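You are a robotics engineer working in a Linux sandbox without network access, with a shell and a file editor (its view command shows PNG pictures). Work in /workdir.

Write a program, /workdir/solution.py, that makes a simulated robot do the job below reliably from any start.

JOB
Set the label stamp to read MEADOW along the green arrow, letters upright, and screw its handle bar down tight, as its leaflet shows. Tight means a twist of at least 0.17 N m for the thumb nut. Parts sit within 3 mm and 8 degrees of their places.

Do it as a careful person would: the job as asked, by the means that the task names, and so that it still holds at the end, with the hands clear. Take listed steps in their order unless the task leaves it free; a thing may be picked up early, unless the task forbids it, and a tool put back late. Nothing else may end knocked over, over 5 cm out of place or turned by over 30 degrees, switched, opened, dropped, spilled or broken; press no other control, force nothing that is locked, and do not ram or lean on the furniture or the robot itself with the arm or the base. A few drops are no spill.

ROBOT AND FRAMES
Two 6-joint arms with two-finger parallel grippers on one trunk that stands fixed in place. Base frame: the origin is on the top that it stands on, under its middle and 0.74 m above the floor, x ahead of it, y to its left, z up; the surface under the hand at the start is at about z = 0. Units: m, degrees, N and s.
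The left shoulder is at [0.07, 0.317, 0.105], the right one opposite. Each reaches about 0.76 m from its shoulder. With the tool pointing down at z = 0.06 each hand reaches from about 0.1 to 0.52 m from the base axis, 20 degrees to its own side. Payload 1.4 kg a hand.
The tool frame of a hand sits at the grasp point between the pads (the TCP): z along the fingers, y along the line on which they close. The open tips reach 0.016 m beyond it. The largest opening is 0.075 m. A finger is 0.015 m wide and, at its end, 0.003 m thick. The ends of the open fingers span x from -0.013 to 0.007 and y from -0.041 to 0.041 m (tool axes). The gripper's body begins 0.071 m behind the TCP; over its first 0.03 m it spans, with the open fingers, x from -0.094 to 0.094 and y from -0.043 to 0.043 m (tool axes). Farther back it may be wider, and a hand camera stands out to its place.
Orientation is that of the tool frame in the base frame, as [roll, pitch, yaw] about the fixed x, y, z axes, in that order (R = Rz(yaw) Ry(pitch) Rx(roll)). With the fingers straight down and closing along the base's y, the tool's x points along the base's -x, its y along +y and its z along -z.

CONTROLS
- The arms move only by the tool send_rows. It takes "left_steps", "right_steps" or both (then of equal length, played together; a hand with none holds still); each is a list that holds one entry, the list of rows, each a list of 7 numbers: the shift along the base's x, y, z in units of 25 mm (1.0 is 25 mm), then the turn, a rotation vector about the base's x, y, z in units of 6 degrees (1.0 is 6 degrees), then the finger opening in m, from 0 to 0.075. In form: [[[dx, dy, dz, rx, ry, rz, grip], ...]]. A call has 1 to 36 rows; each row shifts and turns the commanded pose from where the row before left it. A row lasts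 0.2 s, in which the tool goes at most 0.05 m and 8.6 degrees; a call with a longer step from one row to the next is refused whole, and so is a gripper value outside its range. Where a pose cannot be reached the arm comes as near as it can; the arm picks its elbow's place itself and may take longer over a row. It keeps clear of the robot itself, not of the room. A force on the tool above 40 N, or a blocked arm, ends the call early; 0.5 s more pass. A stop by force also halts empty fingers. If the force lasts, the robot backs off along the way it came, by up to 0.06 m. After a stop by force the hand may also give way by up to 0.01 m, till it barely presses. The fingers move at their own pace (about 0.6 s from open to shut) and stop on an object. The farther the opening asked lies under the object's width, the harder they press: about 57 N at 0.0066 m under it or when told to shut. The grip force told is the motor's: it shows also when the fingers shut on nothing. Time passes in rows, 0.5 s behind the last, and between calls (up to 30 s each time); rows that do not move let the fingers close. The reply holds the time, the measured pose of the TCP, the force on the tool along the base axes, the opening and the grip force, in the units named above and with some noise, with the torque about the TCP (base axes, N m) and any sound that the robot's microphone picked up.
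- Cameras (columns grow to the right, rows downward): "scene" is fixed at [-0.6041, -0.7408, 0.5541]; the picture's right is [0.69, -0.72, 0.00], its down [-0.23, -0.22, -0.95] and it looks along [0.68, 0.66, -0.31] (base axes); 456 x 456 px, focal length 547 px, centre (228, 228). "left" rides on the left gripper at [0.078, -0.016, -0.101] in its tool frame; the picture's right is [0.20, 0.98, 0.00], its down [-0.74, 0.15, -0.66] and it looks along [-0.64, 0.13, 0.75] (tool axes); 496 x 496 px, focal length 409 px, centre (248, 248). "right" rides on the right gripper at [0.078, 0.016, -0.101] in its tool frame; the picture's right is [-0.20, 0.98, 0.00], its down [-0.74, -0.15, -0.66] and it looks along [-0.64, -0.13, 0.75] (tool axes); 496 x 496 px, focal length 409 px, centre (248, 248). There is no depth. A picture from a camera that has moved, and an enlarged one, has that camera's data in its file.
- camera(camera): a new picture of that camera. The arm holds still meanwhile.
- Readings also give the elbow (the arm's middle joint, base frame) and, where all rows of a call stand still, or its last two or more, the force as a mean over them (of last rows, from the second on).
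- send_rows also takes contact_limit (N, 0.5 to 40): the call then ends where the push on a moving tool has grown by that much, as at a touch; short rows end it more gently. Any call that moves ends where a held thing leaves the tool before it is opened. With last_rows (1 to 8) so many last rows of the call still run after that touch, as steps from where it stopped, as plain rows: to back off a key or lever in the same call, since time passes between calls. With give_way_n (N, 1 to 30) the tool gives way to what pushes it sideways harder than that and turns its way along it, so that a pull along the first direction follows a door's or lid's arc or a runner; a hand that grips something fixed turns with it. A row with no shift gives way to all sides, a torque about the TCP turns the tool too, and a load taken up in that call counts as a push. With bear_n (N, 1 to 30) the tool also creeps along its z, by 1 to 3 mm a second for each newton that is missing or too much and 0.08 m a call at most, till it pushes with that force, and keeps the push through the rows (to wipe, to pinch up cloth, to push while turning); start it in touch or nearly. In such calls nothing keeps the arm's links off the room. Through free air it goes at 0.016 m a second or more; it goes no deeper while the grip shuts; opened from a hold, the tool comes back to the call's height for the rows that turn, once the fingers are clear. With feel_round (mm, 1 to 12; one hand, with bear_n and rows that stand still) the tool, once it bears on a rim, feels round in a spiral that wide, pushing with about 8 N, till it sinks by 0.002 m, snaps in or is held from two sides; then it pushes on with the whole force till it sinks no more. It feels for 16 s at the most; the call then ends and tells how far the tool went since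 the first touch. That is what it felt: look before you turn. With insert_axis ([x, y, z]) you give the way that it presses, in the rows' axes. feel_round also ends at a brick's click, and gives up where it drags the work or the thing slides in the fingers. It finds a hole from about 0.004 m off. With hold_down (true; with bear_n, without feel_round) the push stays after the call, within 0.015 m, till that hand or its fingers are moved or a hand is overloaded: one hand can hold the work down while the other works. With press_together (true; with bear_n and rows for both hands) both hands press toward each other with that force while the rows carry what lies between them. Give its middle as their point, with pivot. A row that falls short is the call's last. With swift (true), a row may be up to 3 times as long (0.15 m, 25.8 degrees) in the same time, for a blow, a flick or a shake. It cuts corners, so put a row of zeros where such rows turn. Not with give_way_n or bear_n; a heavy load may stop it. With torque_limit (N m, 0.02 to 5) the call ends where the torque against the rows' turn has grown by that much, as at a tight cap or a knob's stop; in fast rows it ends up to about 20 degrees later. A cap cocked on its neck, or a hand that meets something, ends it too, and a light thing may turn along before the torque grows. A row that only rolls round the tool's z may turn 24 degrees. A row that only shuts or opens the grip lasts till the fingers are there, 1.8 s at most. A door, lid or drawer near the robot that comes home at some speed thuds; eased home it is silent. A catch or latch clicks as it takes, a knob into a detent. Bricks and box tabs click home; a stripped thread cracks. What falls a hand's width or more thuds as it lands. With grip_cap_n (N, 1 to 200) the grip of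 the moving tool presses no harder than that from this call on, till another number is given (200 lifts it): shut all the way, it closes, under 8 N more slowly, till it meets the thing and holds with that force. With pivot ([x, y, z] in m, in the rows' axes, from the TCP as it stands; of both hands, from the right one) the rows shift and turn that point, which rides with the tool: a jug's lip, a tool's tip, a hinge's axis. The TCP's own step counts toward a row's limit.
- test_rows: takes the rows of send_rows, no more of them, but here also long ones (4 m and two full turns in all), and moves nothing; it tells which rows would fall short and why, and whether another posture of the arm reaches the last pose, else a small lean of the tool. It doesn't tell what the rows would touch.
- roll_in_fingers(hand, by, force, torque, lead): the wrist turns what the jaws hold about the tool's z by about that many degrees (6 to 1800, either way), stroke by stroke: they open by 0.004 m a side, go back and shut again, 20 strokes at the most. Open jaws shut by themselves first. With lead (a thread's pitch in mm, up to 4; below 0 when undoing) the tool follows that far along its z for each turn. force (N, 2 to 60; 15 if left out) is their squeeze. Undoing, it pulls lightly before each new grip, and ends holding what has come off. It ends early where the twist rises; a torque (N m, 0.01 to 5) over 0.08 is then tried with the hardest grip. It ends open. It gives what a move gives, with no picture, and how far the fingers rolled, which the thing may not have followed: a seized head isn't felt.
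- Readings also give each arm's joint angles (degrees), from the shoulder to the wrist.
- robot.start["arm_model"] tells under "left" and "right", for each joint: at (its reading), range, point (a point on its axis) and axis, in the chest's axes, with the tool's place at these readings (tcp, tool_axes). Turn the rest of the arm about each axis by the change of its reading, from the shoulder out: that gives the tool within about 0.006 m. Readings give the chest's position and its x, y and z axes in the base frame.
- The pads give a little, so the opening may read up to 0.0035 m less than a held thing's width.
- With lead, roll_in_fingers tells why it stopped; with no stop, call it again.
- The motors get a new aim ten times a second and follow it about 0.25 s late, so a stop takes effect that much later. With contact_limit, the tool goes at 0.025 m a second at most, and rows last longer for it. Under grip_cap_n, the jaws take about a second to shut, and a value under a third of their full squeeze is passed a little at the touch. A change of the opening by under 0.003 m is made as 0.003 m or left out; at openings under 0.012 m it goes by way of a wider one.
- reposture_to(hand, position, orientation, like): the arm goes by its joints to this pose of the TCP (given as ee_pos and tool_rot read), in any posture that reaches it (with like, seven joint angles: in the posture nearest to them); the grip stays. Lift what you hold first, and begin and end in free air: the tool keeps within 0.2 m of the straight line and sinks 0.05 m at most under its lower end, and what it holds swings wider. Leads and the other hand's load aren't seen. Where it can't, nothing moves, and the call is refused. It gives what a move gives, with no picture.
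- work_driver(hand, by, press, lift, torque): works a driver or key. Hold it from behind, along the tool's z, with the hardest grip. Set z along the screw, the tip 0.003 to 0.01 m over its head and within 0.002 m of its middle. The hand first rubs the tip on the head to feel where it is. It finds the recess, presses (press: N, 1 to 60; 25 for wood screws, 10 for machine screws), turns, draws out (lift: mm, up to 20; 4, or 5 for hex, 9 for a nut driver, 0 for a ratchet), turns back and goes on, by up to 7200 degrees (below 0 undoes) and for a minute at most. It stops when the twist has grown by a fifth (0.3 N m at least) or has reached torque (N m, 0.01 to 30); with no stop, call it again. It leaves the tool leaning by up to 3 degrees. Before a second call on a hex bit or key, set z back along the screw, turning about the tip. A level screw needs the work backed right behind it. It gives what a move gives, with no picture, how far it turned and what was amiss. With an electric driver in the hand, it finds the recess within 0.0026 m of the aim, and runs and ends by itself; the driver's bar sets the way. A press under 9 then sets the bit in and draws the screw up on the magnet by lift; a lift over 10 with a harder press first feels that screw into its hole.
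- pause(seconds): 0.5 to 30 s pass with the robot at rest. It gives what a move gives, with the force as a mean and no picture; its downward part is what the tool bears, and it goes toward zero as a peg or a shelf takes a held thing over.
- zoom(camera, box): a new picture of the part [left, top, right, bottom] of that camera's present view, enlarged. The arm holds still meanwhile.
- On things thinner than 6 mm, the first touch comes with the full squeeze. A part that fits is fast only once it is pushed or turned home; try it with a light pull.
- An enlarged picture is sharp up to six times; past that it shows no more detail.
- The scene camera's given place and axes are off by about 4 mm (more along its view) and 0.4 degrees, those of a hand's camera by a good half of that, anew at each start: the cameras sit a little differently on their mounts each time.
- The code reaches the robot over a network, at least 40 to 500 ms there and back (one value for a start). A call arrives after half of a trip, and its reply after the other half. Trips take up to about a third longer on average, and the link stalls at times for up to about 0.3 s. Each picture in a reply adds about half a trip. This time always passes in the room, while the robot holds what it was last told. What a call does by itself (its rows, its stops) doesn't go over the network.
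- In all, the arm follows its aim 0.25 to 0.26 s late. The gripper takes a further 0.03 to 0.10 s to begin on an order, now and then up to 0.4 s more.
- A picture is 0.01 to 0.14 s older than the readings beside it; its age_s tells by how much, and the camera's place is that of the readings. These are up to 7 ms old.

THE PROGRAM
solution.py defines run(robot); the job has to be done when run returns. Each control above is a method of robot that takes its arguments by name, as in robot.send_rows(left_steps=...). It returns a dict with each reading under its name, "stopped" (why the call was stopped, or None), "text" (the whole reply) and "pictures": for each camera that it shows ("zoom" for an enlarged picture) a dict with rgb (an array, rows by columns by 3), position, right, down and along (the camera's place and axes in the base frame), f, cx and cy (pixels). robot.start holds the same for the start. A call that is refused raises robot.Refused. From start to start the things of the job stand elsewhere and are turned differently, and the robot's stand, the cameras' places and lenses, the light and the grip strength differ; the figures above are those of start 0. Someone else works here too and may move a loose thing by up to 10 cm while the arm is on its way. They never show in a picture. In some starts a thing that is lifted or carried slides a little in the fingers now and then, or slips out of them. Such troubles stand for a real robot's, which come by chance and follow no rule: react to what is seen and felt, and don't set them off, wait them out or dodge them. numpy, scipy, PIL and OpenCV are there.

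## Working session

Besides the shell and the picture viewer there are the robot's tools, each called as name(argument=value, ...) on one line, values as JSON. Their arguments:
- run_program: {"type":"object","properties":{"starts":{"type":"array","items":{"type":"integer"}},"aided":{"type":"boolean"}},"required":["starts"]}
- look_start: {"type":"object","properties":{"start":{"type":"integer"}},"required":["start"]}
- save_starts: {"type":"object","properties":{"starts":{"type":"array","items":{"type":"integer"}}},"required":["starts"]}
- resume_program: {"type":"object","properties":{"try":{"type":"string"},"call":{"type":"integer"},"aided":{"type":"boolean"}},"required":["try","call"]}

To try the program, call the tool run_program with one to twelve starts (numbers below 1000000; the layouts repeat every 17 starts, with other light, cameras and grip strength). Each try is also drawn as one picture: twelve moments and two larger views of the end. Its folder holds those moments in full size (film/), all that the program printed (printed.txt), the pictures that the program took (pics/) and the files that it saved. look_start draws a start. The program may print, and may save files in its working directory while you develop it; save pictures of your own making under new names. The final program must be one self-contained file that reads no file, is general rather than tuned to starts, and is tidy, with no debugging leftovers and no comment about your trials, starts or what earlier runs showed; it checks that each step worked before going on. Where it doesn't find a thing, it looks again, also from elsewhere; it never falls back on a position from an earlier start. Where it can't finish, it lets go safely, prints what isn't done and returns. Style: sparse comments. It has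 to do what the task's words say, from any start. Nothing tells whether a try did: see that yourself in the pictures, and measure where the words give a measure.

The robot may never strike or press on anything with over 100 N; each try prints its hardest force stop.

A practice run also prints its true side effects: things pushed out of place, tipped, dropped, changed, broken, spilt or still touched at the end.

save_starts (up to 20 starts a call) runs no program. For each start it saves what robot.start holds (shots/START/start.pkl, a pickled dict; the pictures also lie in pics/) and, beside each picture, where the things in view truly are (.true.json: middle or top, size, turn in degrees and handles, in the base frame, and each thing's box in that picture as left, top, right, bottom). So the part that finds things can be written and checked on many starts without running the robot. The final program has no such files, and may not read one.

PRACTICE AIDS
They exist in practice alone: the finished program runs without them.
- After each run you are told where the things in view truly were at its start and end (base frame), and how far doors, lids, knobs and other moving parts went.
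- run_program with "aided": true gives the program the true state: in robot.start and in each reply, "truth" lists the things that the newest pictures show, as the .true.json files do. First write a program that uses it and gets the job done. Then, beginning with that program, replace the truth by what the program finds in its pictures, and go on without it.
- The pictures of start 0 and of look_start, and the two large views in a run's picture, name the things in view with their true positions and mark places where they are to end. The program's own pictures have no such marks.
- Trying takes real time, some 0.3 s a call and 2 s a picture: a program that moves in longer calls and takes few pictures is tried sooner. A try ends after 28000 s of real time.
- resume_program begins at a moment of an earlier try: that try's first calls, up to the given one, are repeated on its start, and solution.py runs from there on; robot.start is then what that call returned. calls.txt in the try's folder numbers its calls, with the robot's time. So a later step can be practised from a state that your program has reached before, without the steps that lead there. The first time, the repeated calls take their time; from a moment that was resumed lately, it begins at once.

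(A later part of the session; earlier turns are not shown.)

```bash
cd /workdir && sed -n 60,125p runs/030_start113/trace.txt | cut -c1-150; echo ......; sed -n 145,175p runs/030_start115/trace.txt | cut -c1-150
```

```text
[61 100s] see l letter O ok 0.89 n90 [-1.3 -2.8 -1.   0.1  0.1 -0.4]
[61 100s] sightfail l letter W 0.00 n0
[61 100s] sightfail l handle bar 0.00 n0
[64 108s] lookout left [ -75.   20.  -28.   -5.    8. -105.]
[65 108s] see l letter W ok 0.89 n115 [-2.7 -0.7  0.6 -0.2  0.1  0.2]
[65 108s] see l handle bar ok 0.92 n170 [ 0.7  0.1  3.2 -0.6  0.   0. ]
[68 115s] lookout left [-45.  30. -41.  -6.  10. -55.]
[69 115s] see l thumb nut 1 ok 0.91 n70 [ 1.3  2.  -0.5 -0.1  0.2  0.7]
[69 115s] see l thumb nut 2 ok 0.91 n94 [  0.4  -0.3  -0.   -0.1  -0.1 -10.4]
[75 130s] lookout right [-60. -25.  25.  -5. -10.  54.]
[77 130s] noid letter M 0.79 n34
[78 130s] noid letter M 0.53 n55
[81 138s] lookout right [-60.   0.  -2.  -5. -10.  55.]
[83 138s] noid letter M 0.54 n62
[84 138s] noid letter M 0.49 n61
[87 146s] lookout right [-45.  -0.  -2.  -5. -10.  55.]
[89 146s] noid letter M 0.40 n66
[90 146s] noid letter M 0.50 n56
[91 146s] noid letter M 0.47 n61
[94 156s] lookout right [-30.   0.  -2.  -5. -10.  55.]
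[96 156s] noid letter M 0.46 n70
[97 156s] noid letter M 0.43 n61
[98 156s] noid letter M 0.40 n66
[101 168s] lookout right [-30.  -0.  -2.  -5.  -0.   0.]
[103 168s] noid letter M 0.43 n61
[104 168s] noid letter M 0.46 n61
[107 176s] lookout right [-30.  20. -28.  -5.  -0.  -0.]
[109 176s] noid letter M 0.54 n56
[110 176s] noid letter M 0.43 n61
[111 176s] noid letter M 0.42 n61
[114 186s] lookout right [-45.  20. -28.  -5.  -0.   0.]
[116 186s] noid letter M 0.45 n68
[117 186s] noid letter M 0.46 n62
[118 186s] noid letter M 0.59 n29
[121 197s] lookout right [  0.  31. -43.  -5.   0.  -0.]
[128 209s] lookout left [ 60. -25.  25.  -5.  10. -55.]
[129 209s] sightfail l letter D 0.00 n0
[132 215s] lookout left [  60.  -26.   25.   -5.    8. -105.]
[133 215s] see l letter holder ok 1.00 n94 [ 1.9  2.1 -2.6  0.5 -0.2  0.2]
[133 215s] sightfail l letter A 0.00 n0
[133 215s] sightfail l letter D 0.00 n0
[133 215s] sightfail l letter O 0.00 n0
[136 223s] lookout left [ -15.   19.  -27.   -5.    8. -106.]
[137 223s] see l stamp frame ok 0.90 n217 [-0.   0.8  0.4 -0.   0.3  0. ]
[137 223s] see l letter E ok 0.98 n123 [ 0.1 -0.3 -0.9 -0.1 -0.1  0.5]
[137 223s] see l letter A ok 1.00 n113 [-0.4 -0.3 -1.2 -0.1  0.3 -0.4]
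[137 223s] sightfail l letter O 0.00 n0
[137 223s] sightfail l letter W 0.00 n0
[137 223s] sightfail l thumb nut 1 0.00 n0
[137 223s] see l thumb nut 2 ok 0.98 n98 [-0.1 -0.  -0.2 -0.1  0.   0.3]
[140 232s] lookout left [ -75.   30.  -41.   -6.    8. -105.]
[141 232s] see l handle bar ok 0.92 n178 [ 0.6  0.1  2.5 -0.3 -0.   0.1]
[144 242s] lookout left [-75. -25.  25.  -5. -10.  55.]
[145 242s] sightfail l stamp frame 0.00 n0
[145 242s] see l letter O ok 0.91 n109 [-3.2 -1.2 -2.3 -0.2  0.6  0.1]
[145 242s] sightfail l letter W 0.32 n127
[145 242s] sightfail l thumb nut 1 0.00 n0
[145 242s] sightfail l thumb nut 2 0.00 n0
[146 242s] see l letter M ok 1.00 n124 [-0.2 -0.  -0.  -0.1  0.5 -0. ]
[146 242s] ADOPT letter M True [0.13 0.23 0.02] [-0. -0.  1.] 4
[149 249s] lookout left [-30.   1.  -3.  -5. -10.  55.]
[150 249s] see l stamp frame ok 0.89 n368 [-0.1 -1.4  0.5  0.   0.   0.1]
[150 249s] see l letter holder ok 1.00 n76 [ 0.1  0.1  0.2 -0.2 -0.2  0. ]
[150 249s] see l letter E ok 1.00 n28 [ 0.1 -0.1 -0.4 -0.  -0.   0.1]
[150 249s] see l letter A ok 0.91 n139 [ 0.1  0.1  0.3  0.  -0.   0.1]
[150 249s] sightfail l letter D 0.00 n0
......
[187 320s] STEP set_letter letter A
[189 320s] PLAN letter A left at [0.52 0.14 0.02] up [-0. -0.  1.] head 23 lean 10 w24 goal 0.4s
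[193 329s] see l letter A ok 1.00 n126 [ 4.4 -3.1  1.3  0.  -0.2  0. ]
[195 333s] see l letter A ok 0.93 n129 [ 0.5 -0.1 -1.8  0.2  0.2 -0. ]
[202 346s] settle 7 moves [-1.9 -0.1 -0.   0.2  0.3 -0.1] -> [ 0.2 -0.3 -0.4 -0.1  0.  -0.1]
[206 351s] hold letter A 0.96 n81 w23.2 [-1.5  0.3  0.9] [0.1 1.9 0. ]
[211 360s] hold letter A 1.00 n80 w23.2 [-0.5  0.   0.3] [ 0.  -1.2  0.3]
[211 360s] see l stamp frame ok 0.96 n183 [ 1.2  1.4  0.9  0.1 -0.3  0. ]
[215 368s] settle 3 moves [-0.2 -0.9 -2.3 -0.4 -0.1  0. ] -> [-0.1  0.4 -4.   0.4  0.4 -0.1]
[217 368s] hold letter A 1.00 n72 w23.2 [-0.1  0.   0.1] [-0.  -0.2  0. ]
[217 368s] see l stamp frame ok 0.94 n186 [-0.3  0.7 -0.3 -0.  -0.   0.1]
[220 374s] settle 3 moves [ 0.5  0.9 -4.2  0.7  0.5 -0.1] -> [-0.5  0.5 -4.3  0.7  0.7 -0. ]
[222 374s] hold letter A 1.00 n72 w23.2 [ 0. -0. -0.] [ 0.  0. -0.]
[222 374s] see l stamp frame ok 0.93 n186 [-0.4  0.8 -0.3  0.   0.   0.1]
[223 377s] settle 1 moves [ 0.3  1.  -4.6  0.7  0.6  0.1] -> [ 0.1  0.8 -4.7  0.7  0.6 -0. ]
[225 377s] hold letter A 1.00 n73 w23.2 [ 0. -0.  0.] [0.1 0.1 0.1]
[225 377s] see l stamp frame FAIL 0.95 n186 [ 0.3 -1.3 -0.1 -0.1 -0.1 -0.2]
[225 377s] sightfail l stamp frame 0.95 n186
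[225 377s] SETBACK cannot make out the frame
[225 377s] PRINT Setback: cannot make out the frame
[225 377s] STEP free_hands
[231 387s] hold letter A 1.00 n80 w23.2 [-0.   0.1  0.2] [-0.2  0.3 -0.1]
[235 395s] see l letter A ok 0.98 n126 [-0.9  0.3 -1.4  0.   0.2 -0.2]
[235 395s] STEP set_letter letter A
[237 395s] PLAN letter A left at [0.43 0.   0.02] up [0. 0. 1.] head -30 lean 10 w24 goal 0.4s
[241 401s] see l letter A ok 0.97 n126 [ 1.1 -0.   0.1 -0.1 -0.  -0.2]
[243 404s] see l letter A ok 0.95 n129 [ 0.1 -0.2 -0.9  0.2  0.2  0.6]
[244 407s] settle 1 moves [-0.8  0.9  3.  -0.1 -0.1  0.3] -> [ 0.5 -0.2  0.6 -0.  -0.1  0.1]
[248 412s] hold letter A 0.99 n96 w23.2 [1.  0.3 0.5] [-0.   0.5  0. ]
[253 419s] hold letter A 0.99 n95 w23.2 [ 0.1 -0.1 -0.2] [ 0.2 -0.1  0. ]
[253 419s] see l stamp frame ok 0.96 n192 [ 0.4  1.1  1.1  0.  -0.2  0.1]
```

```bash
cd /workdir && cat src/5_world.py
```

```text
# ---------------------------------------------------------------- looking and moving among the things

class Bench:
    def __init__(self, robot):
        self.robot, self.belief = robot, Belief()
        self.arms = [Arm(robot, hand, self.belief) for hand in ("left", "right")]
        self.active, self.refused = self.arms[1], set()
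        self.frame = Thing(self.belief, "stamp frame", "frame", frame_shape())
        self.holder = Thing(self.belief, "letter holder", "holder", holder_shape())
        self.leaflet = Thing(self.belief, "leaflet", "leaflet", leaflet_shape())
        self.blocks = [Thing(self.belief, "letter " + c, "block", block_shape(c), HUES[c]) for c in WORD]
        self.bar = Thing(self.belief, "handle bar", "bar", bar_shape())
        self.nuts = [Thing(self.belief, f"thumb nut {i}", "nut", nut_shape(), HUES["brass"]) for i in (1, 2)]
        self.parts = [*self.blocks, self.bar, *self.nuts]
        self.things = [self.frame, self.holder, self.leaflet, *self.parts]
        self.rim = np.vstack([ring(0.27, 0) + arm.chain.base for arm in self.arms])

    def standing(self, *but):
        return [t for t in self.things if t.known and t not in but and all(t is not arm.load for arm in self.arms)]

    def ground(self, *but):
        bodies = [carry(t.pose, solid.points) for t in self.standing(*but) for solid in t.shape.solids]
        rim = np.vstack([self.rim, *bodies])
        bodies += [ring(r, z) * MM for r, z in ((47, 45), (36, 85), (20, 600))]
        bodies += [ring(38, 400) * MM + arm.chain.base for arm in self.arms]
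        if self.bar.carrier and not self.frame.known:
            bodies.append(ring(0.12, 0.1) + self.frame.last)
        return Ground(bodies, rim)

    def screen(self, arm, views, thing, centre):
        """Tells the views what may hide the thing."""
        camera, tool = inv(arm.camera()), inv(arm.mount)
        blockers = [(solid, tool, 1.5 * MM) for solid in gripper_solids(arm.width)]
        if arm.load and arm.load is not thing:
            blockers += [(solid, tool @ arm.hold, 1.5 * MM) for solid in arm.load.shape.solids]
        for other in self.standing(thing, self.leaflet):
            if norm(other.centre - centre) < other.radius + thing.radius + 0.06 and other.carrier is not thing:
                blockers += [(solid, camera @ other.pose, 0.7 * MM) for solid in other.shape.solids
                             if solid.outside(carry(inv(other.pose), centre)) or thing.radius > 0.05]
        for view in views:
            view.blockers = blockers

    def close_up(self, arm, view, P, radius):
        """An enlarged picture of a ball round the point P in the camera."""
        half = np.clip(view.f * radius / P[2], 42, view.size.min() / 2)
        u, v = np.clip(view.project(P), half, view.size - half)
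        return arm.see([int(u - half), int(v - half), int(u + half), int(v + half)])

    def sight(self, arm, thing, views, drift=0.0):
        """Finds the thing near where it is thought to be, and learns from it. It may have shifted by `drift`."""
        self.screen(arm, views, thing, thing.centre)
        X, H = self.belief.expect(arm, thing)
        loose = H[:, thing.part] * drift * np.array([1, 1, 0, 0, 0, 0.5 / thing.radius])
        spread = H @ self.belief.P @ H.T * 4 + loose @ loose.T + np.diag([0.5 * MM] * 3 + [0.3 * DEG] * 3) ** 2
        upright, middle = X[:3, :3] @ thing.pose[2, :3], carry(X, thing.middle)
        reach = 3 + 1.5 * np.sqrt(np.linalg.eigvalsh(spread[:3, :3])[-1]) * views[0].f / max(middle[2], 0.05)
        doubt, step = min(np.sqrt(spread[3:, 3:].trace()) / DEG, 30), 0.1 / thing.radius
        turns = np.arange(-(doubt // step), doubt // step + 1) * step * DEG
        starts = slide(views[0], thing.shape, [about(middle, rot(upright * a)) @ X for a in turns], reach)
        fits = [Fit(views, thing.shape, Y, X, spread) for Y in [X] + [Y for _, Y in starts[:2]]]
        fit = max(fits, key=lambda fit: fit.share)
        if fit.share < 0.68 or fit.count < (30 if drift else 20):
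            return False
        return self.learn(arm, thing, fit, 25 if drift else 60) or (drift > 0 and self.adopt(arm, thing, fit))

    def learn(self, arm, thing, fit, limit):
        """Takes the fit into the belief unless it is too far from what was expected."""
        if thing.kind == "nut":  # its spin cannot be seen
            fit.spin(bearing((inv(fit.X) @ inv(arm.camera()) @ thing.pose)[:3, 0]))
        noise = np.linalg.inv(fit.info + np.diag([1 / 0.05] * 3 + [1.0] * 3) ** 2)
        seen = nudge(fit.X, noise @ fit.pull)
        noise[3, 3] += (3 * DEG) ** 2 * (thing.kind == "bar")  # its roll is easily misjudged
        if self.belief.surprise(arm, thing, seen, noise) > limit:
            return False
        self.belief.update(arm, thing, seen, noise)
        arm.tuned = True
        return True

    def adopt(self, arm, thing, fit):
        """Gives the thing a new place: flat on the table if the fit allows, else on or against something."""
        X, last = arm.camera() @ fit.X, thing.centre if thing.known else thing.last
        thing.put(thing.flat(X), 0.03, 20)
        if self.learn(arm, thing, fit, 25) or (thing.kind == "nut" and self.sight(arm, thing, fit.views)):
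            return True
        thing.put(X, 0.02, 10, 0.02, 10)
        propped = self.ground(thing, self.leaflet).room(X, thing.points, 20) < 6 * MM
        if thing in self.parts and last is not None and propped and carry(X, thing.points)[:, 2].min() > -6 * MM:
            return self.learn(arm, thing, fit, 25)
        thing.lose(last)
        self.refused.add(thing)
        return False

    def check_hold(self, arm, sure=True):
        """Measures how the load sits in the fingers, and gives the pictures."""
        thing, views = arm.load, [arm.see()]
        self.check_grip(arm)
        X = inv(arm.mount) @ arm.hold
        if thing.kind != "bar":
            views.append(self.close_up(arm, views[0], carry(X, thing.middle), thing.radius + 0.016))
        self.screen(arm, views, thing, carry(arm.tool() @ arm.hold, thing.middle))
        across, spread = arm.hold[1, :3], np.zeros((6, 6))
        spread[:3, :3] = (5 * MM) ** 2 * (np.eye(3) - 0.97 * np.outer(across, across))
        spread[3:, 3:] = (3 * DEG) ** 2 * (np.eye(3) + 8 * np.outer(across, across))

        def worth(fit):
            distance, angle = apart(X, fit.X)
            return fit.share - 0.18 * (distance > 3 * MM or angle > 5) - 0.2 * (fit.count < 30)

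        fits = [Fit(views[-1:], thing.shape, X, X, spread, reaches) for reaches in ((3, 2, 2), (9, 6, 4, 3, 2, 2))]
        if max(fit.share for fit in fits) < 0.88:
            swings = [inv(arm.mount) @ about(TIP / 2, ry(a) @ rz(b)) @ arm.hold
                      for a in range(-40, 41, 5) for b in ((0, -4, 4, -8, 8) if thing.kind == "bar" else (0,))]
            starts = slide(views[-1], thing.shape, swings, 0.1 * views[-1].f)
            fits += [Fit(views[-1:], thing.shape, Y, Y, spread, (14, 9, 6, 4, 3, 2, 2)) for _, Y in starts[:5]]
        fit = max(fits, key=worth)
        if worth(fit) > 0.62:
            arm.hold = arm.mount @ fit.X
        elif sure:
            raise Setback(f"cannot see how the {thing.name} is held")
        return views

    def check_grip(self, arm):
        if arm.load and arm.width < 0.008:
            thing, arm.load = arm.load, None
            thing.lose(carry(arm.tool() @ arm.hold, thing.middle))
            raise Setback(f"the {thing.name} slipped out")

    def swept(self, arm):
        points = list(gripper_points(arm.width if arm.load else max(arm.width, arm.opening), arm.mount[:3, 3]))
        if arm.load:
            points.append(carry(arm.hold, arm.load.bulk))
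        return np.vstack(points)

    def travel(self, arm, T, pace=0.04):
        """Goes up, across and down to the tool pose T; with the arm drawn in on the way if need be."""
        arm.take_aim()
        ground, points, here = self.ground(), self.swept(arm), arm.tool()
        if arm.chain.margin(arm.joints(T)) < -1:
            raise Setback(f"the {arm.hand} arm cannot reach")
        doubtful = []
        for level in (0.11, 0.14, 0.17, 0.08, 0.05):
            up, down = (arm.rise(A, max(level - carry(A, points)[:, 2].min(), 0.001)) for A in (here, T))
            for tuck in (None, (0, -2, -5, 0), arm.TUCKED[1:5], (-15, -5, -5, 0)):
                drawn_in = [] if tuck is None else [np.r_[q[0], tuck, q[5]] for q in (up[-1], down[-1])]
                legs = zip([up[-1], *drawn_in], [*drawn_in, down[-1]])
                across = np.vstack([np.linspace(a, b, int(np.abs(b - a).max() / 2) + 2) for a, b in legs])
                poses = np.array([arm.tool(q) for q in across])
                room = np.minimum(ground.room(poses, points, 20), ground.room(poses, points, 2) - 0.01)
                overhang = ground.overhang(poses, points)
                fault = (max(min(0.008, room[0] - 0.002, room[-1] - 0.002) - room.min(), 0)
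                         + max(overhang.max() - overhang[[0, -1]].max() - 0.003, 0)
                         + max(min(level - 0.01, 0.1) - min(carry(A, points)[:, 2].min() for A in poses), 0))
                way = np.array([*up, *across, *down[::-1], arm.joints(T)])
                if fault or level < 0.1:
                    doubtful.append((fault + 0.004 * (level < 0.1), way))
                elif self.open_way(arm, way):
                    return arm.follow(way, pace)
        for fault, way in sorted(doubtful, key=lambda way: way[0]):
            if fault < 0.012 and self.open_way(arm, way):
                return arm.follow(way, pace / 2)
        raise Setback(f"no free way for the {arm.hand} arm")

    def open_way(self, arm, way):
        length = np.cumsum(np.r_[0, norm(np.diff(way, axis=0))])
        checks = way[np.searchsorted(length, np.linspace(0.03, 0.999, 30) * length[-1])]
        return not arm.barred(np.clip(arm.ahead(checks)[0], arm.chain.low + 0.3, arm.chain.high - 0.3))

    def park(self, arm):
        q = arm.TUCKED + [50 * arm.side, 0, 0, 0, 0, 0]
        if np.abs(arm.q - q).max() > 5:
            self.travel(arm, arm.tool(q))

    def use(self, arm):
        self.active = arm
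        for other in self.arms:
            if other is not arm:
                self.park(other)
```

```bash
cd /workdir && ./build.sh && cat src/0_base.py src/1_vision.py
```

```text
1929 solution.py
"""Sets the label stamp to MEADOW, lays the handle bar on its studs and screws both thumb nuts tight."""
import re
from collections import Counter

import cv2
import numpy as np
from scipy.spatial import ConvexHull
from scipy.spatial.transform import Rotation

MM = 0.001
DEG = np.pi / 180
EX, EY, EZ = np.eye(3)
DOWN = np.diag([-1.0, 1.0, -1.0])


class Setback(Exception):
    """A step did not work; the job looks again and retries."""


# ---------------------------------------------------------------- geometry

def rot(w):
    return cv2.Rodrigues(np.asarray(w, float))[0]


def unrot(R):
    return Rotation.from_matrix(R).as_rotvec()


def rx(deg):
    return rot(EX * deg * DEG)


def ry(deg):
    return rot(EY * deg * DEG)


def rz(deg):
    return rot(EZ * deg * DEG)


def pose(R=np.eye(3), p=(0, 0, 0)):
    T = np.eye(4)
    T[:3, :3], T[:3, 3] = R, p
    return T


def shift(x=0.0, y=0.0, z=0.0):
    return pose(p=(x, y, z))


def about(point, R):
    return pose(R, point - R @ point)


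def inv(T):
    return pose(T[:3, :3].T, -T[:3, :3].T @ T[:3, 3])


def carry(T, P):
    return np.asarray(P) @ T[:3, :3].T + T[:3, 3]


def nudge(X, d):
    return X @ pose(rot(d[3:]), d[:3])


def gap(A, B):
    D = inv(A) @ B
    return np.r_[D[:3, 3], unrot(D[:3, :3])]


def apart(A, B):
    """Distance in m and angle in degrees between two poses."""
    d = gap(A, B)
    return norm(d[:3]), norm(d[3:]) / DEG


def norm(v):
    return np.linalg.norm(v, axis=-1)


def bearing(v):
    return np.arctan2(v[1], v[0]) / DEG


def corners(x, y, z):
    return np.array([[a, b, c] for a in x for b in y for c in z], float)


def ring(r, z, x=0.0, n=16):
    a = np.arange(n) * 2 * np.pi / n
    return np.c_[x + r * np.cos(a), r * np.sin(a), np.full(n, float(z))]


def rect(x0, x1, y0, y1, z):
    return np.array([[x0, y0, z], [x1, y0, z], [x1, y1, z], [x0, y1, z]], float)


class Chain:
    """One arm's kinematics. Angles: base, shoulder, elbow, wrist pitch, wrist yaw, roll; 0 with the tool down."""
    USED = [0, 1, 3, 4, 5, 6]
    ZERO = np.array([0, 0, 90, 90, 90, 0.0])
    AXES = np.array([EZ, EY, EY, EY, EX, EZ])

    def __init__(self, start, hand):
        model, chest = start["arm_model"][hand], np.array(start["chest position"])
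        at, span, point, axis = (np.array(model[k], float)[self.USED] for k in ("at", "range", "point", "axis"))
        T, points, axes = np.eye(4), [], []
        for a, p, d in zip(axis, point + chest, self.ZERO - at):
            points.append(carry(T, p))
            axes.append(T[:3, :3] @ a)
            T = T @ about(p, rot(a / norm(a) * d * DEG))
        sign = np.sign((np.array(axes) * self.AXES).sum(1))
        self.low, self.high = np.sort((span - self.ZERO[:, None]) * sign[:, None], axis=1).T
        self.low[2] = max(self.low[2], -62)  # a straighter elbow no longer holds its aim
        self.points = np.array(points)
        self.points[:, 1] = self.points[0, 1]
        self.points[4:, 0], self.points[4:, 2] = points[5][0], points[4][2]
        self.tcp = carry(T, np.array(model["tcp"]) + chest)
        self.tcp[1] = self.points[0, 1]
        self.base = self.points[0] * [1, 1, 0]

    def fk(self, q):
        T = np.eye(4)
        for a, p, d in zip(self.AXES, self.points, q):
            T = T @ about(p, rot(a * d * DEG))
        return T @ pose(DOWN, self.tcp)

    def ik(self, T):
        """Takes one pose or an array of them; gives NaN out of reach."""
        R = T[..., :3, :3] @ DOWN
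        x, y, z = np.moveaxis(T[..., :3, 3] - R @ (self.tcp - self.points[4]) - self.base, -1, 0)
        base = np.arctan2(y, x)
        c, s = np.cos(base)[..., None], np.sin(base)[..., None]
        out, across = c * R[..., 0, :] + s * R[..., 1, :], c * R[..., 1, :] - s * R[..., 0, :]
        pitch = np.arctan2(out[..., 2], R[..., 2, 2])
        yaw, roll = -np.arcsin(np.clip(across[..., 2], -1, 1)), np.arctan2(across[..., 0], across[..., 1])
        shoulder, elbow, wrist, centre = (self.points[1:5] - self.base) @ [1j, 0, 1]
        d = z + 1j * np.hypot(x, y) - (centre - wrist) * np.exp(1j * pitch) - shoulder
        upper, fore = elbow - shoulder, wrist - elbow
        a, b, c = abs(upper), abs(fore), abs(d)
        with np.errstate(invalid="ignore"):
            q1 = np.angle(d / upper) - np.arccos((a * a + c * c - b * b) / (2 * a * c))
            q2 = np.arccos((c * c - a * a - b * b) / (2 * a * b)) - np.angle(fore / upper)
        return np.stack([base, q1, q2, pitch - q1 - q2, yaw, roll], -1) / DEG

    def margin(self, q):
        return np.nan_to_num(np.minimum(q - self.low, self.high - q).min(-1), nan=-90)

    def ease(self, q):
        """The margin, allowing for the wrist meeting its stop early when the arm is stretched."""
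        return np.fmin(self.margin(q), self.high[3] - np.maximum(-25 - q[..., 2], 0) ** 2 / 75 - q[..., 3])


# ---------------------------------------------------------------- fitting shapes to pictures

ANY, BRIGHT, GREEN = np.zeros(3), np.ones(3) / 3 ** 0.5, np.array([-0.85, 0.1, -0.5])


class Solid:
    """A convex body, from points in mm."""

    def __init__(self, *points):
        self.points = np.vstack(points) * MM
        self.planes = np.unique(ConvexHull(self.points).equations.round(7), axis=0)

    def outside(self, point):
        return (self.planes @ np.r_[point, 1]).max() > 0

    def hides(self, eye, P, grow):
        n, d = self.planes[:, :3], self.planes[:, 3] - grow
        b = (P - eye) @ n.T
        b[np.abs(b) < 1e-12] = 1e-12
        t = -(n @ eye + d) / b
        enter, leave = np.where(b < 0, t, -np.inf).max(1), np.where(b > 0, t, np.inf).min(1)
        return (enter < leave) & (enter < 1) & (leave > 0)


class Shape:
    """Edges, in mm. A row holds point, tangent, the colour of the left side, weight, face normal and rounding."""

    def __init__(self, *solids):
        self.rows, self.solids, self.riders = np.zeros((0, 14)), list(solids), {}

    def add(self, P, t, colour=ANY, weight=1.0, facing=(0, 0, 0), radius=0.0):
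        for r in (radius, -radius) if radius else (0,):
            columns = [np.broadcast_to(v, (len(P), np.shape(np.atleast_1d(v))[-1]))
                       for v in (P * MM, t, colour, weight, facing, r * MM)]
            self.rows = np.vstack([self.rows, np.hstack(columns)])

    def line(self, a, b, step, trim=0.8, **look):
        a, b = np.array(a, float), np.array(b, float)
        size = norm(b - a)
        trim = min(trim, size / 3)
        n = max(1, round((size - 2 * trim) / step))
        t = (b - a) / size
        self.add(a + np.outer(trim + (np.arange(n) + 0.5) / n * (size - 2 * trim), t), t, **look)

    def loop(self, points, step, **look):
        for a, b in zip(points, np.roll(points, -1, 0)):
            self.line(a, b, step, **look)

    def circle(self, r, z, x=0.0, n=32, **look):
        P = ring(r, z, x, n)
        self.add(P, np.cross(EZ, P - [x, 0, z]) / r, **look)

    def box(self, x, y, low, high, r, step, **look):
        """A box with rounded edges, of which only the outline shows reliably."""
        core = corners((r - x, x - r), (r - y, y - r), (low + r, high - r))
        out = np.sign(core - core.mean(0))
        for i, j in ((i, i + bit) for i in range(8) for bit in (1, 2, 4) if not i & bit):
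            self.line(core[i], core[j], step, radius=r, facing=(out[i] + out[j]) / 8 ** 0.5, **look)
        self.solids.append(Solid(*[core + r * out * np.maximum(e, 0.4) for e in np.eye(3)]))

    def outline(self, eye):
        """The rows moved out to where their rounding is grazed; those that face away get no weight."""
        rows = self.rows.copy()
        t, facing, r, sight = rows[:, 3:6], rows[:, 10:13], rows[:, 13:14], eye - rows[:, :3]
        sight /= norm(sight)[:, None]
        side = np.cross(t, sight)
        steep = norm(side)
        side /= steep[:, None] + 1e-9
        k = np.clip(r / (norm(eye - rows[:, :3]) * steep + 1e-9)[:, None], -1, 1)
        out = side * np.sqrt(1 - k * k) + k * np.cross(side, t)
        rows[:, :3] += r * out
        shown = np.where(r[:, 0], (np.sign(r) * out * facing).sum(1) > 0.62, (sight * facing).sum(1) > 0.25)
        rows[:, 9] *= (shown | ~facing.any(1)) & (steep > 0.2)
        return rows

    def visible(self, X, blockers=()):
        """The rows seen with the shape at X in the camera; blockers are (solid, its pose in the camera, margin)."""
        eye = inv(X)[:3, 3]
        rows = self.outline(eye)
        rows = rows[rows[:, 9] > 0]
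        for solid in self.solids:
            rows = rows[~solid.hides(eye, rows[:, :3], -0.25 * MM)]
        riders = [(solid, X @ place, 0.7 * MM) for shape, place in self.riders.items() for solid in shape.solids]
        for solid, Y, margin in (*riders, *blockers):
            Z = inv(Y)
            rows = rows[~solid.hides(Z[:3, 3], carry(Z @ X, rows[:, :3]), margin)]
        return rows


class View:
    def __init__(self, picture):
        self.rgb = np.asarray(picture["rgb"])
        self.f, self.c = picture["f"], np.array([picture["cx"], picture["cy"]]) - 0.5
        self.size = np.array(self.rgb.shape[1::-1])
        u, _, v = np.linalg.svd(np.array([picture["right"], picture["down"], picture["along"]], float).T)
        self.told = pose(u @ v, picture["position"])
        self.img = cv2.GaussianBlur(self.rgb.astype(np.float32), (0, 0), 0.7)
        self.gain = np.clip(110 / np.median(self.img.max(2)), 0.8, 2.0)
        self.blockers = []

    def project(self, P):
        return self.c + self.f * P[..., :2] / np.maximum(P[..., 2:], 1e-4)

    def ray(self, uv):
        d = np.r_[(uv - self.c) / self.f, 1]
        return d / norm(d)

    def inside(self, uv, border=0):
        return ((uv > border) & (uv < self.size - 1 - border)).all(-1)

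    def sample(self, uv, img=None):
        img = self.img if img is None else img
        return cv2.remap(img, np.float32(uv), None, cv2.INTER_LINEAR, borderMode=cv2.BORDER_REPLICATE)

    def edges(self, shape, X):
        rows = shape.visible(X, self.blockers)
        P = carry(X, rows[:, :3])
        uv = self.project(P)
        t = self.project(P + rows[:, 3:6] @ X[:3, :3].T * 1e-4) - uv
        t /= norm(t)[:, None] + 1e-12
        ok = self.inside(uv, 3) & (P[:, 2] > 0.02)
        return rows[ok], uv[ok], np.c_[t[ok, 1], -t[ok, 0]]

    def measure(self, rows, uv, n, reach):
        """How far along its normal each edge lies in the picture, and how clear it is."""
        line = uv[:, None] + np.arange(-reach - 2, reach + 3)[:, None] * n[:, None]
        t = 1.3 * (n[:, ::-1] * [1, -1])[:, None]
        profile = (self.sample(line) + self.sample(line + t) + self.sample(line - t)) / 3 * self.gain
        ahead, behind = profile[:, 2:], profile[:, :-2]
        g = (ahead - behind) / np.sqrt((ahead + behind).mean(2, keepdims=True) / 200 + 0.15)
        colour, tint = rows[:, None, 6:9], g - g.mean(2, keepdims=True)
        g = np.where(colour.any(2), (g * colour).sum(2), np.sqrt((g ** 2).sum(2) + 2 * (tint ** 2).sum(2)))
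        s = np.arange(-reach, reach + 1)
        a, b, c = g[:, :-2], g[:, 1:-1], g[:, 2:]
        merit = ((b >= a) & (b > c) & (b > 8)) * np.sqrt(np.abs(b)) * np.exp(-0.5 * (s / (0.7 * reach)) ** 2)
        i, k = np.arange(len(g)), merit.argmax(1)
        a, b, c, found = a[i, k], b[i, k], c[i, k], merit[i, k] > 0
        return found * (s[k] + 0.5 * (c - a) / np.maximum(2 * b - a - c, 1e-3)), found * np.clip(b / 30, 0, 1)


class Fit:
    """The pose X in the camera at which a shape best matches the edges, given a prior pose and its covariance."""

    def __init__(self, views, shape, X, prior, spread, reaches=(6, 4, 3, 2, 2)):
        self.views, self.X, self.share, self.count, hold = views, X, 0.0, 0, np.linalg.inv(spread)
        for reach in reaches:
            found = []
            for view in views:
                rows, uv, n = view.edges(shape, self.X)
                if len(rows):
                    offset, clear = view.measure(rows, uv, n, reach)
                    found.append((view, rows, uv + offset[:, None] * n, n, clear))
            self.count = sum(f[1][:, 9].sum() for f in found)
            if self.count < 12:
                self.share = 0.0
                return
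            for scale in (0.5, 0.35, 0.25):
                self.weigh(found, scale * reach + 0.2)
                self.X = nudge(self.X, np.linalg.solve(self.info + hold, self.pull - hold @ gap(prior, self.X)))
        self.weigh(found, 0.7)

    def weigh(self, found, scale):
        self.info, self.pull, votes = np.zeros((6, 6)), np.zeros(6), []
        for view, rows, target, n, clear in found:
            P = carry(self.X, rows[:, :3])
            e = ((target - view.project(P)) * n).sum(1)
            zoom = view.f / P[:, 2]
            d = np.c_[n, -(n * P[:, :2]).sum(1) / P[:, 2]] * zoom[:, None] @ self.X[:3, :3]
            J = np.c_[d, np.cross(rows[:, :3], d)]
            noise = np.hypot(0.3, 0.15 * MM * zoom)
            # Neighbouring edges err alike, so all of them count as only a few.
            w = clear * rows[:, 9] / (1 + (e / (scale + noise - 0.3)) ** 2) ** 2 / noise ** 2 * 16 / max(self.count, 60)
            self.info += (J.T * w) @ J
            self.pull += J.T @ (w * e)
            votes.append([(clear > 0.3) & (np.abs(e) < 0.6 + 1.5 * noise), rows[:, 9], rows[:, 6:9].any(1)])
        met, weight, printed = np.hstack(votes)
        self.share = met @ weight / self.count
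        if printed.sum() > 34:
            self.share = min(self.share, 0.1 + np.average(met, weights=weight * printed))

    def spin(self, angle):
        A = np.kron(np.eye(2), rz(angle))
        self.X, self.info, self.pull = self.X @ pose(rz(angle)), A.T @ self.info @ A, A.T @ self.pull


def slide(view, shape, poses, reach):
    """Swings each pose across the picture to where its edges match best. Gives (score, pose), the best first."""
    reach = int(min(reach, 150))
    step = max(1, round(reach / 14))
    blur = cv2.GaussianBlur(view.img, (0, 0), 0.8 * step)
    gx, gy = (cv2.Sobel(blur, -1, *order) * view.gain * max(step, 1.5) / 4 for order in ((1, 0), (0, 1)))
    s = np.arange(-(reach // step), reach // step + 1) * step
    grid = np.stack(np.meshgrid(s, s), -1).reshape(-1, 2)
    results = []
    for X in poses:
        rows, uv, n = view.edges(shape, X)
        if len(rows) < 12:
            continue
        pick = np.linspace(0, len(rows) - 1, min(len(rows), 160)).astype(int)
        rows, uv, n = rows[pick], uv[pick], np.float32(n[pick])
        at = uv[:, None] + grid
        g = view.sample(at, gx) * n[:, :1, None] + view.sample(at, gy) * n[:, 1:, None]
        colour = rows[:, None, 6:9]
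        g = np.where(colour.any(2), (g * colour).sum(2), norm(g)) * view.inside(at)
        score = rows[:, 9] @ np.tanh(g / 45) / (rows[:, 9].sum() + 4)
        swing = np.cross(view.ray(uv.mean(0)), view.ray(uv.mean(0) + grid[score.argmax()]))
        results.append((score.max(), pose(rot(swing)) @ X))
    return sorted(results, key=lambda r: -r[0])
```

```bash
cd /workdir && cat src/2_models.py src/4_plan.py
```

```text
# ---------------------------------------------------------------- the parts, in mm

WORD = "MEADOW"
PLATE_TOP, POCKET_PITCH, STUD_X, COLLAR_TOP, STUD_TOP = 28.0, 22.0, 85.0, 17.3, 43.25
SHANK, BLOCK_TOP, BAR_THICK, NUT_TOP = 17.05, 34.0, 12.0, 14.0
TIP = 16 * MM * EZ

# A hue is a complex number: red against blue, and green against both; 0 is grey.
HUES = {"M": 0.81 - 0.37j, "E": 0.9 + 0.42j, "A": -0.77 + 0.01j, "D": 0.92 + 0.1j, "O": -0.06 + 0.55j,
        "W": -0.23 - 0.43j, "brass": 1.12 + 0.4j, "wood": 0.3 + 0.045j, "table": 0.165j}

# Moves that leave a thing looking much the same.
TWINS = {"block": [pose(rz(a)) for a in range(0, 360, 90)], "nut": [shift(), about(9 * MM * EZ, rx(180))],
         "frame": [pose(rz(a), k * POCKET_PITCH * MM * EX) for a in (0, 180) for k in (-1, 0, 1)],
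         "bar": [shift()], "holder": [shift()]}

# How much smaller a letter is on the front face, and its outlines on the top face with the ink to their left.
GLYPHS = {
    "M": (0.94, [[-6.1, -3.5, -3.75, -3.5, -3.9, 5.85, -1.05, -3.5, 0.9, -3.5, 3.75, 5.8, 3.6, -3.5, 5.95, -3.5,
                  5.95, 8.35, 2.55, 8.35, -0.05, -0.15, -2.7, 8.35, -6.1, 8.35]]),
    "E": (0.79, [[-5.45, -4.55, 5.95, -4.55, 5.95, -2.45, -2.6, -2.45, -2.6, 1.5, 4.95, 1.5, 4.95, 3.6, -2.6, 3.6,
                  -2.6, 7.35, 5.55, 7.35, 5.55, 9.5, -5.45, 9.5]]),
    "A": (0.85, [[-6.85, -4.4, -3.9, -4.4, -2.65, -0.9, 2.45, -0.9, 3.65, -4.4, 6.6, -4.4, 1.6, 9.3, -1.85, 9.3],
                 [-2.0, 1.3, -0.1, 6.9, 1.75, 1.3]]),
    "D": (0.84, [[-5.95, -4.4, 0.55, -4.4, 3.3, -3.65, 5.6, -1.2, 6.45, 2.55, 5.6, 6.3, 3.2, 8.6, 0.05, 9.35,
                  -5.95, 9.3],
                 [-3.0, -2.1, -3.0, 7.05, 0.25, 7.0, 2.55, 5.8, 3.5, 2.55, 2.5, -0.85, 0.4, -2.1]]),
    "O": (0.87, [[6.45, 2.35, 6.05, 5.05, 4.75, 7.25, 2.6, 8.6, 0, 9.0, -2.7, 8.6, -4.85, 7.3, -6.15, 5.1, -6.5, 2.35,
                  -6.05, -0.35, -4.75, -2.5, -2.6, -3.8, 0, -4.15, 2.55, -3.75, 4.65, -2.45, 6.0, -0.3],
                 [3.65, 2.4, 3.2, 0, 1.95, -1.5, 0, -2.0, -2.0, -1.5, -3.3, 0, -3.75, 2.4, -3.35, 4.8, -2.05, 6.35,
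                  0, 6.85, 2.0, 6.35, 3.25, 4.75]]),
    "W": (0.95, [[-4.5, -2.75, -1.85, -2.75, -0.05, 5.2, 1.7, -2.75, 4.4, -2.75, 7.1, 7.65, 4.75, 7.65, 3.05, -0.5,
                  1.3, 7.65, -1.3, 7.65, -3.1, -0.5, -4.85, 7.65, -7.2, 7.65]]),
}


def block_shape(letter):
    s = Shape(Solid(corners((-8.07, 8.07), (-8.07, 8.07), (3, SHANK)), rect(-6.8, 6.8, -6.8, 6.8, 0)))
    s.box(10, 12, SHANK, BLOCK_TOP, 0.75, 2)
    s.loop(rect(-8.07, 8.07, -8.07, 8.07, 3), 2, weight=0.5)
    for x, y, _ in rect(-8.07, 8.07, -8.07, 8.07, 0):
        s.line((x, y, 3), (x, y, SHANK), 2)
    ink, bold = (-BRIGHT, -0.07) if letter == "E" else (BRIGHT, 0.07)
    smaller, outlines = GLYPHS[letter]
    for outline in outlines:
        u, v = np.reshape(outline, (-1, 2)).T
        s.loop(np.c_[u, v, 0 * u + BLOCK_TOP], 2, colour=ink, facing=EZ)
        s.loop(np.c_[u * smaller - 0.1, 0 * u - 12, 25.2 + (v - 2.35) * smaller], 2, colour=ink, facing=-EY)
    s.loop(rect(-6.88 - bold, 6.88 + bold, -9.22 - bold, -7.22 + bold, BLOCK_TOP), 1.2, colour=ink, facing=EZ)
    return s


def nut_shape():
    s = Shape(Solid(ring(12.1, 4.1, n=32), ring(12.1, NUT_TOP, n=32)), Solid(ring(7.5, 0, n=32), ring(7.5, 4.1, n=32)))
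    s.circle(12, NUT_TOP, n=48)
    s.circle(3.3, NUT_TOP, n=24, facing=EZ)
    s.circle(12.1, 4.1, n=48, weight=0.6)
    s.circle(7.5, 4.0, n=24, facing=-EZ)
    s.circle(7.5, 0, n=24, facing=ring(1, 0, n=24))
    s.circle(4.35, 0, n=24, facing=-EZ)
    s.line((0, 0, 4.3), (0, 0, NUT_TOP), 1.5, radius=12.3, weight=0.6)
    s.line((0, 0, 0), (0, 0, 4.0), 1.5, radius=7.5)
    return s


def bar_shape():
    s = Shape(Solid(corners((-100, 100), (-14, 14), (0, BAR_THICK))), Solid(ring(10.8, BAR_THICK), ring(8, 34)),
              Solid(ring(9, 34, n=24), ring(14.8, 42, n=24), ring(14.8, 56, n=24), ring(8, 63.8, n=24)))
    s.loop(rect(-100, 100, -13.97, 13.97, BAR_THICK - 0.15), 4, facing=EZ)
    s.loop(rect(-100, 100, -13.97, 13.97, 0.2), 4)
    for x, y, _ in rect(-100, 100, -13.97, 13.97, 0):
        s.line((x, y, 0), (x, y, BAR_THICK), 3)
    for x in (-STUD_X, STUD_X):
        s.circle(4.75, BAR_THICK - 0.1, x, 16, weight=0.5, facing=EZ)
        s.circle(3.5, BAR_THICK - 1.2, x, 16, colour=-BRIGHT, facing=EZ)
    s.circle(10.85, BAR_THICK, n=24)
    s.line((0, 0, 43), (0, 0, 55), 2, radius=14.8)
    s.line((0, 0, 23), (0, 0, 29), 2, radius=8.3)
    return s


def frame_shape():
    studs = [Solid(ring(r, 0, x), ring(r, z, x))
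             for x in (-STUD_X, STUD_X) for r, z in ((7, COLLAR_TOP), (3, STUD_TOP))]
    s = Shape(Solid(corners((-112, 112), (-34, 34), (-PLATE_TOP, -2))),
              Solid(corners((-132, 132), (-12, 12), (-PLATE_TOP, -20))), *studs)
    s.loop(rect(-100, 100, -22.1, 22.1, 0), 4, colour=BRIGHT, facing=EZ)
    for i in range(len(WORD)):
        x = (i - 2.5) * POCKET_PITCH
        inner, outer = rect(x - 8.27, x + 8.27, -8.27, 8.27, -1.33), rect(x - 9.5, x + 9.5, -9.5, 9.5, 0)
        for k in range(4):
            a, b = inner[k - 1], inner[k]
            chamfer = (np.cross(EZ, b - a) / norm(b - a) + 0.6 * EZ) / 1.17
            s.line(a, b, 3, trim=2, colour=-BRIGHT, weight=0.4 if k % 2 else 1.0, facing=chamfer)
            s.line(outer[k - 1], outer[k], 4, trim=2, weight=0.3 if k % 2 else 0.6, facing=EZ)
    s.loop([(56.05, -21.15, 0), (65.1, -16.75, 0), (56.05, -12.35, 0)], 1.5, colour=GREEN, facing=EZ)
    s.line((-64, -17.73, 0), (54, -17.73, 0), 5, colour=GREEN, facing=EZ)
    s.line((54, -15.71, 0), (-64, -15.71, 0), 5, colour=GREEN, facing=EZ)
    for x in (-STUD_X, STUD_X):
        s.line((x, 0, 0), (x, 0, COLLAR_TOP), 3, radius=7)
        s.line((x, 0, COLLAR_TOP), (x, 0, STUD_TOP - 1), 3, radius=3)
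        s.circle(7, COLLAR_TOP, x, 20, weight=0.5)
        s.circle(7, 0, x, 20, weight=0.5)
        s.circle(2, STUD_TOP, x, 8, weight=0.5)
    return s


def holder_shape():
    s = Shape(Solid(corners((-78, 78), (-58, 58), (0, 18))))
    s.loop(rect(-78, 78, -58, 58, 18), 5, facing=EZ)
    s.loop(rect(-78, 78, -58, 58, 0), 5)
    return s


def leaflet_shape():
    """The origin lies in the middle of the sheet's foot; it leans back along y."""
    return Shape(*[Solid(corners((-212, 212), (y, 193), (0, 2 * y + 15))) for y in range(0, 132, 8)])


def fingers_shape(opening):
    s = Shape()
    profile = ((2.15, 15), (4.94, 0), (6.51, -10), (10.32, -20), (18.81, -40))
    for side in (-1, 1):
        y = opening / MM / 2
        for (y0, z0), (y1, z1) in zip(profile, profile[1:]):
            s.line((7.29, side * (y + y0), z0), (7.29, side * (y + y1), z1), 1.5, trim=0.3)
        s.line((-5.7, side * (y - 0.58), 13), (-35.45, side * (y + 0.91), -20), 1.5)
        s.line((5, side * y, 16), (-3, side * y, 16), 1.5)
        s.line((6.29, side * (y + 0.6), 16), (6.29, side * (y + 2), 16), 0.3, trim=0, weight=2)
    return s


def gripper_solids(opening):
    y = opening / MM / 2
    finger = np.r_[corners((-5, 7.3), (y, y + 2), (16,)), corners((-94, 7.3), (y, y + 25), (-62,))]
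    return [Solid(finger), Solid(finger * [1, -1, 1]), Solid(corners((-94, 12), (-60, 60), (-95, -62)))]


def gripper_points(opening, camera):
    """Points on the fingers and points on the rest of the hand, in the tool's frame."""
    y, fingers = opening / MM / 2, []
    for z in (16, 10, 4, -4, -14, -26, -40, -55):
        thick = np.interp(-z, (-16, 10, 55), (2, 6.5, 23))
        back = np.interp(-z, (-16, 0, 62), (-6, -20, -90))
        for x in np.linspace(back, 7.3, int((7.3 - back) / 10) + 2):
            fingers += [(x, side * (y + t), z) for side in (-1, 1) for t in (0, thick)]
    half = max(43, y + 23)
    body = np.r_[corners(np.linspace(-94, 10, 6), np.linspace(-half, half, 6), (-62,)),
                 corners((-94, -42, 10), (-half, 0, half), (-95,)), ring(35, -140, -44, 8), ring(60, -200, -44, 12),
                 corners((-14, 14), (-14, 14), (-18, 8)) + camera / MM, np.linspace((10, 0, -105), camera / MM, 4)]
    return np.array(fingers) * MM, body * MM



# ---------------------------------------------------------------- grasps and room

class Grasps:
    """Tool poses in a part's frame, each with the part's width there and whether it can be set in place so."""

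    def __init__(self, poses, width, final=True, cost=0.0, force=30):
        self.poses, self.force = np.zeros((0, 4, 4)), force
        self.width, self.final, self.cost = [], np.zeros(0, bool), []
        self.add(poses, width, final, cost)

    def add(self, poses, width, final, cost):
        self.poses = np.vstack([self.poses, poses])
        self.width, self.final, self.cost = (np.r_[old, np.broadcast_to(new, len(poses))] for old, new in
                                             ((self.width, width), (self.final, final), (self.cost, cost)))
        return self


def tool_pose(heading, lean, point, depth=0.0, aside=0.0):
    """The jaws close along a level axis, about which the tool leans; the fingertips reach `depth` past the point."""
    R = rz(heading) @ ry(-lean) @ DOWN
    return pose(R, point + R @ (np.array([aside, 0, depth]) - TIP))


def options(*ranges):
    return np.array(np.meshgrid(*ranges)).reshape(len(ranges), -1)


def block_grasps():
    heading, lean, aside = choices = options(range(0, 360, 90), range(-180, 180, 10), (-5, 0, 3))
    across = heading % 180 == 0
    final = across & (abs(lean - 10) <= 20) & (aside == 3 * ((heading == 180) & (lean < 20)))
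    poses = [tool_pose(h, a, 25.5 * MM * EZ, 2 * MM * (s >= 0), s * MM) for h, a, s in choices.T]
    ends = [pose(rx(90)) @ tool_pose(h, a, 17 * MM * EY, 3 * MM) for h, a in options((0, 180), range(-180, 180, 10)).T]
    sides = Grasps(poses, np.where(across, 24 * MM, 20 * MM), final, aside ** 2 / 12)
    return sides.add(ends, BLOCK_TOP * MM, False, 1.5)


def bar_grasps():
    heading, lean = choices = options(range(0, 360, 15), range(-130, 131, 10))
    askew = abs(heading % 180 - 90)
    poses = [tool_pose(h, a, 48 * MM * EZ, 9 * MM) for h, a in choices.T]
    return Grasps(poses, 29.6 * MM, (askew <= 30) & (abs(lean - 15) <= 15), askew / 12, 45)


def nut_grasps():
    heading, lean = options(range(0, 360, 15), range(-180, 180, 10))
    slope, below = np.sin(lean * DEG), abs(lean) > 90
    depth, aside = np.where(below, 3 - 1.7 * abs(slope), 5 - 2.5 * abs(slope)), below * 5.5 * slope
    poses = [tool_pose(h, a, 9 * MM * EZ, d * MM, s * MM) for h, a, d, s in zip(heading, lean, depth, aside)]
    return Grasps(poses, 24.6 * MM, abs(lean - 5) <= 5)


GRASPS = {"block": block_grasps(), "bar": bar_grasps(), "nut": nut_grasps()}
PLAY = 0.018


class Ground:
    """Heights of all that stands on the table, grown sideways by a few margins, and the way past the table's rim."""
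    CELL, CORNER, SIZE = 0.002, np.array([-0.3, -0.9]), np.array([650, 900])

    def __init__(self, bodies, rim):
        height, outside = np.zeros(self.SIZE, np.float32), np.ones(self.SIZE, np.uint8)
        for P in sorted(bodies, key=lambda P: P[:, 2].max()):
            self.paint(height, P, float(P[:, 2].max()))
        self.grown = {m: cv2.dilate(height, cv2.getStructuringElement(cv2.MORPH_ELLIPSE, (m + 1, m + 1)))
                      for m in (2, 6, 10, 20)}
        self.paint(outside, rim, 0)
        self.outside = cv2.distanceTransform(outside, cv2.DIST_L2, 3) * self.CELL

    def paint(self, grid, P, value):
        outline = cv2.convexHull(np.int32((P[:, 1::-1] - self.CORNER[::-1]) / self.CELL * 16))
        cv2.fillConvexPoly(grid, outline, value, shift=4)

    def under(self, T, points, grid):
        P = np.float32(points) @ np.float32(T[..., :3, :3]).swapaxes(-1, -2) + np.float32(T[..., None, :3, 3])
        cell = np.clip(np.int32((P[..., :2] - np.float32(self.CORNER)) / self.CELL + 0.5), 0, self.SIZE - 1)
        return P[..., 2], grid[cell[..., 0], cell[..., 1]]

    def room(self, T, points, margin):
        """For each pose in T, the least height of the points over the grown ground."""
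        return np.subtract(*self.under(T, points, self.grown[margin])).min(-1)

    def overhang(self, T, points):
        """How far the points reach past the table as far as it was seen; a wall may stand there."""
        return self.under(T, points, self.outside)[1].max(-1)

    def hand_cost(self, T, opening, camera):
        fingers, body = gripper_points(opening, camera)
        overhang = self.overhang(T, body)
        fits = (self.room(T, fingers, 2) > 1 * MM) & (self.room(T, body, 6) > 4 * MM) & (overhang < 0.07)
        cost = 3.0 * (self.room(T, fingers, 6) < 1 * MM) + 4.0 * (self.room(T, body, 10) < 8 * MM)
        return np.where(fits, cost + 1.5 * (self.room(T, body, 20) < 15 * MM) + 1000 * overhang, np.inf)


def grasp_costs(arms, grasps, poses, ground, lift, slant=0.2):
    """What each grasp costs with the part at each pose: an array by pose, arm and grasp; inf where it is impossible."""
    up = poses[:, 2, :3] @ grasps.poses[:, :3, 1:3].transpose(2, 1, 0)
    pairs = np.argwhere((np.abs(up[0]) < slant) & (up[1] < -0.5))
    costs = np.full((len(poses), len(arms), len(grasps.poses)), np.inf)
    for part in np.array_split(pairs, len(pairs) // 3000 + 1):
        i, k = part.T
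        T = poses[i] @ grasps.poses[k]
        awkward = (np.arccos(np.clip(-T[:, 2, 2], -1, 1)) / DEG / 18) ** 2 + (T[:, 2, 1] / 0.15) ** 2 + grasps.cost[k]
        for a, arm in enumerate(arms):
            q, lifted = arm.joints(T), arm.joints(shift(z=lift) @ T)
            margin = np.minimum(arm.chain.margin(q), arm.chain.margin(lifted))
            stretch = np.maximum(q[:, 1] - 55, 0) / 15 + np.maximum(-arm.side * q[:, 0] - 62, 0) / 4
            stretch += 0.6 * np.maximum(2.5 - arm.chain.ease(lifted), 0)
            for width in np.unique(grasps.width):
                ok = (margin > 2.5) & (grasps.width[k] == width)
                room = ground.hand_cost(T[ok], width + PLAY, arm.mount[:3, 3])
                costs[i[ok], a, k[ok]] = room + awkward[ok] + 4 / margin[ok] + stretch[ok]
    return costs
```

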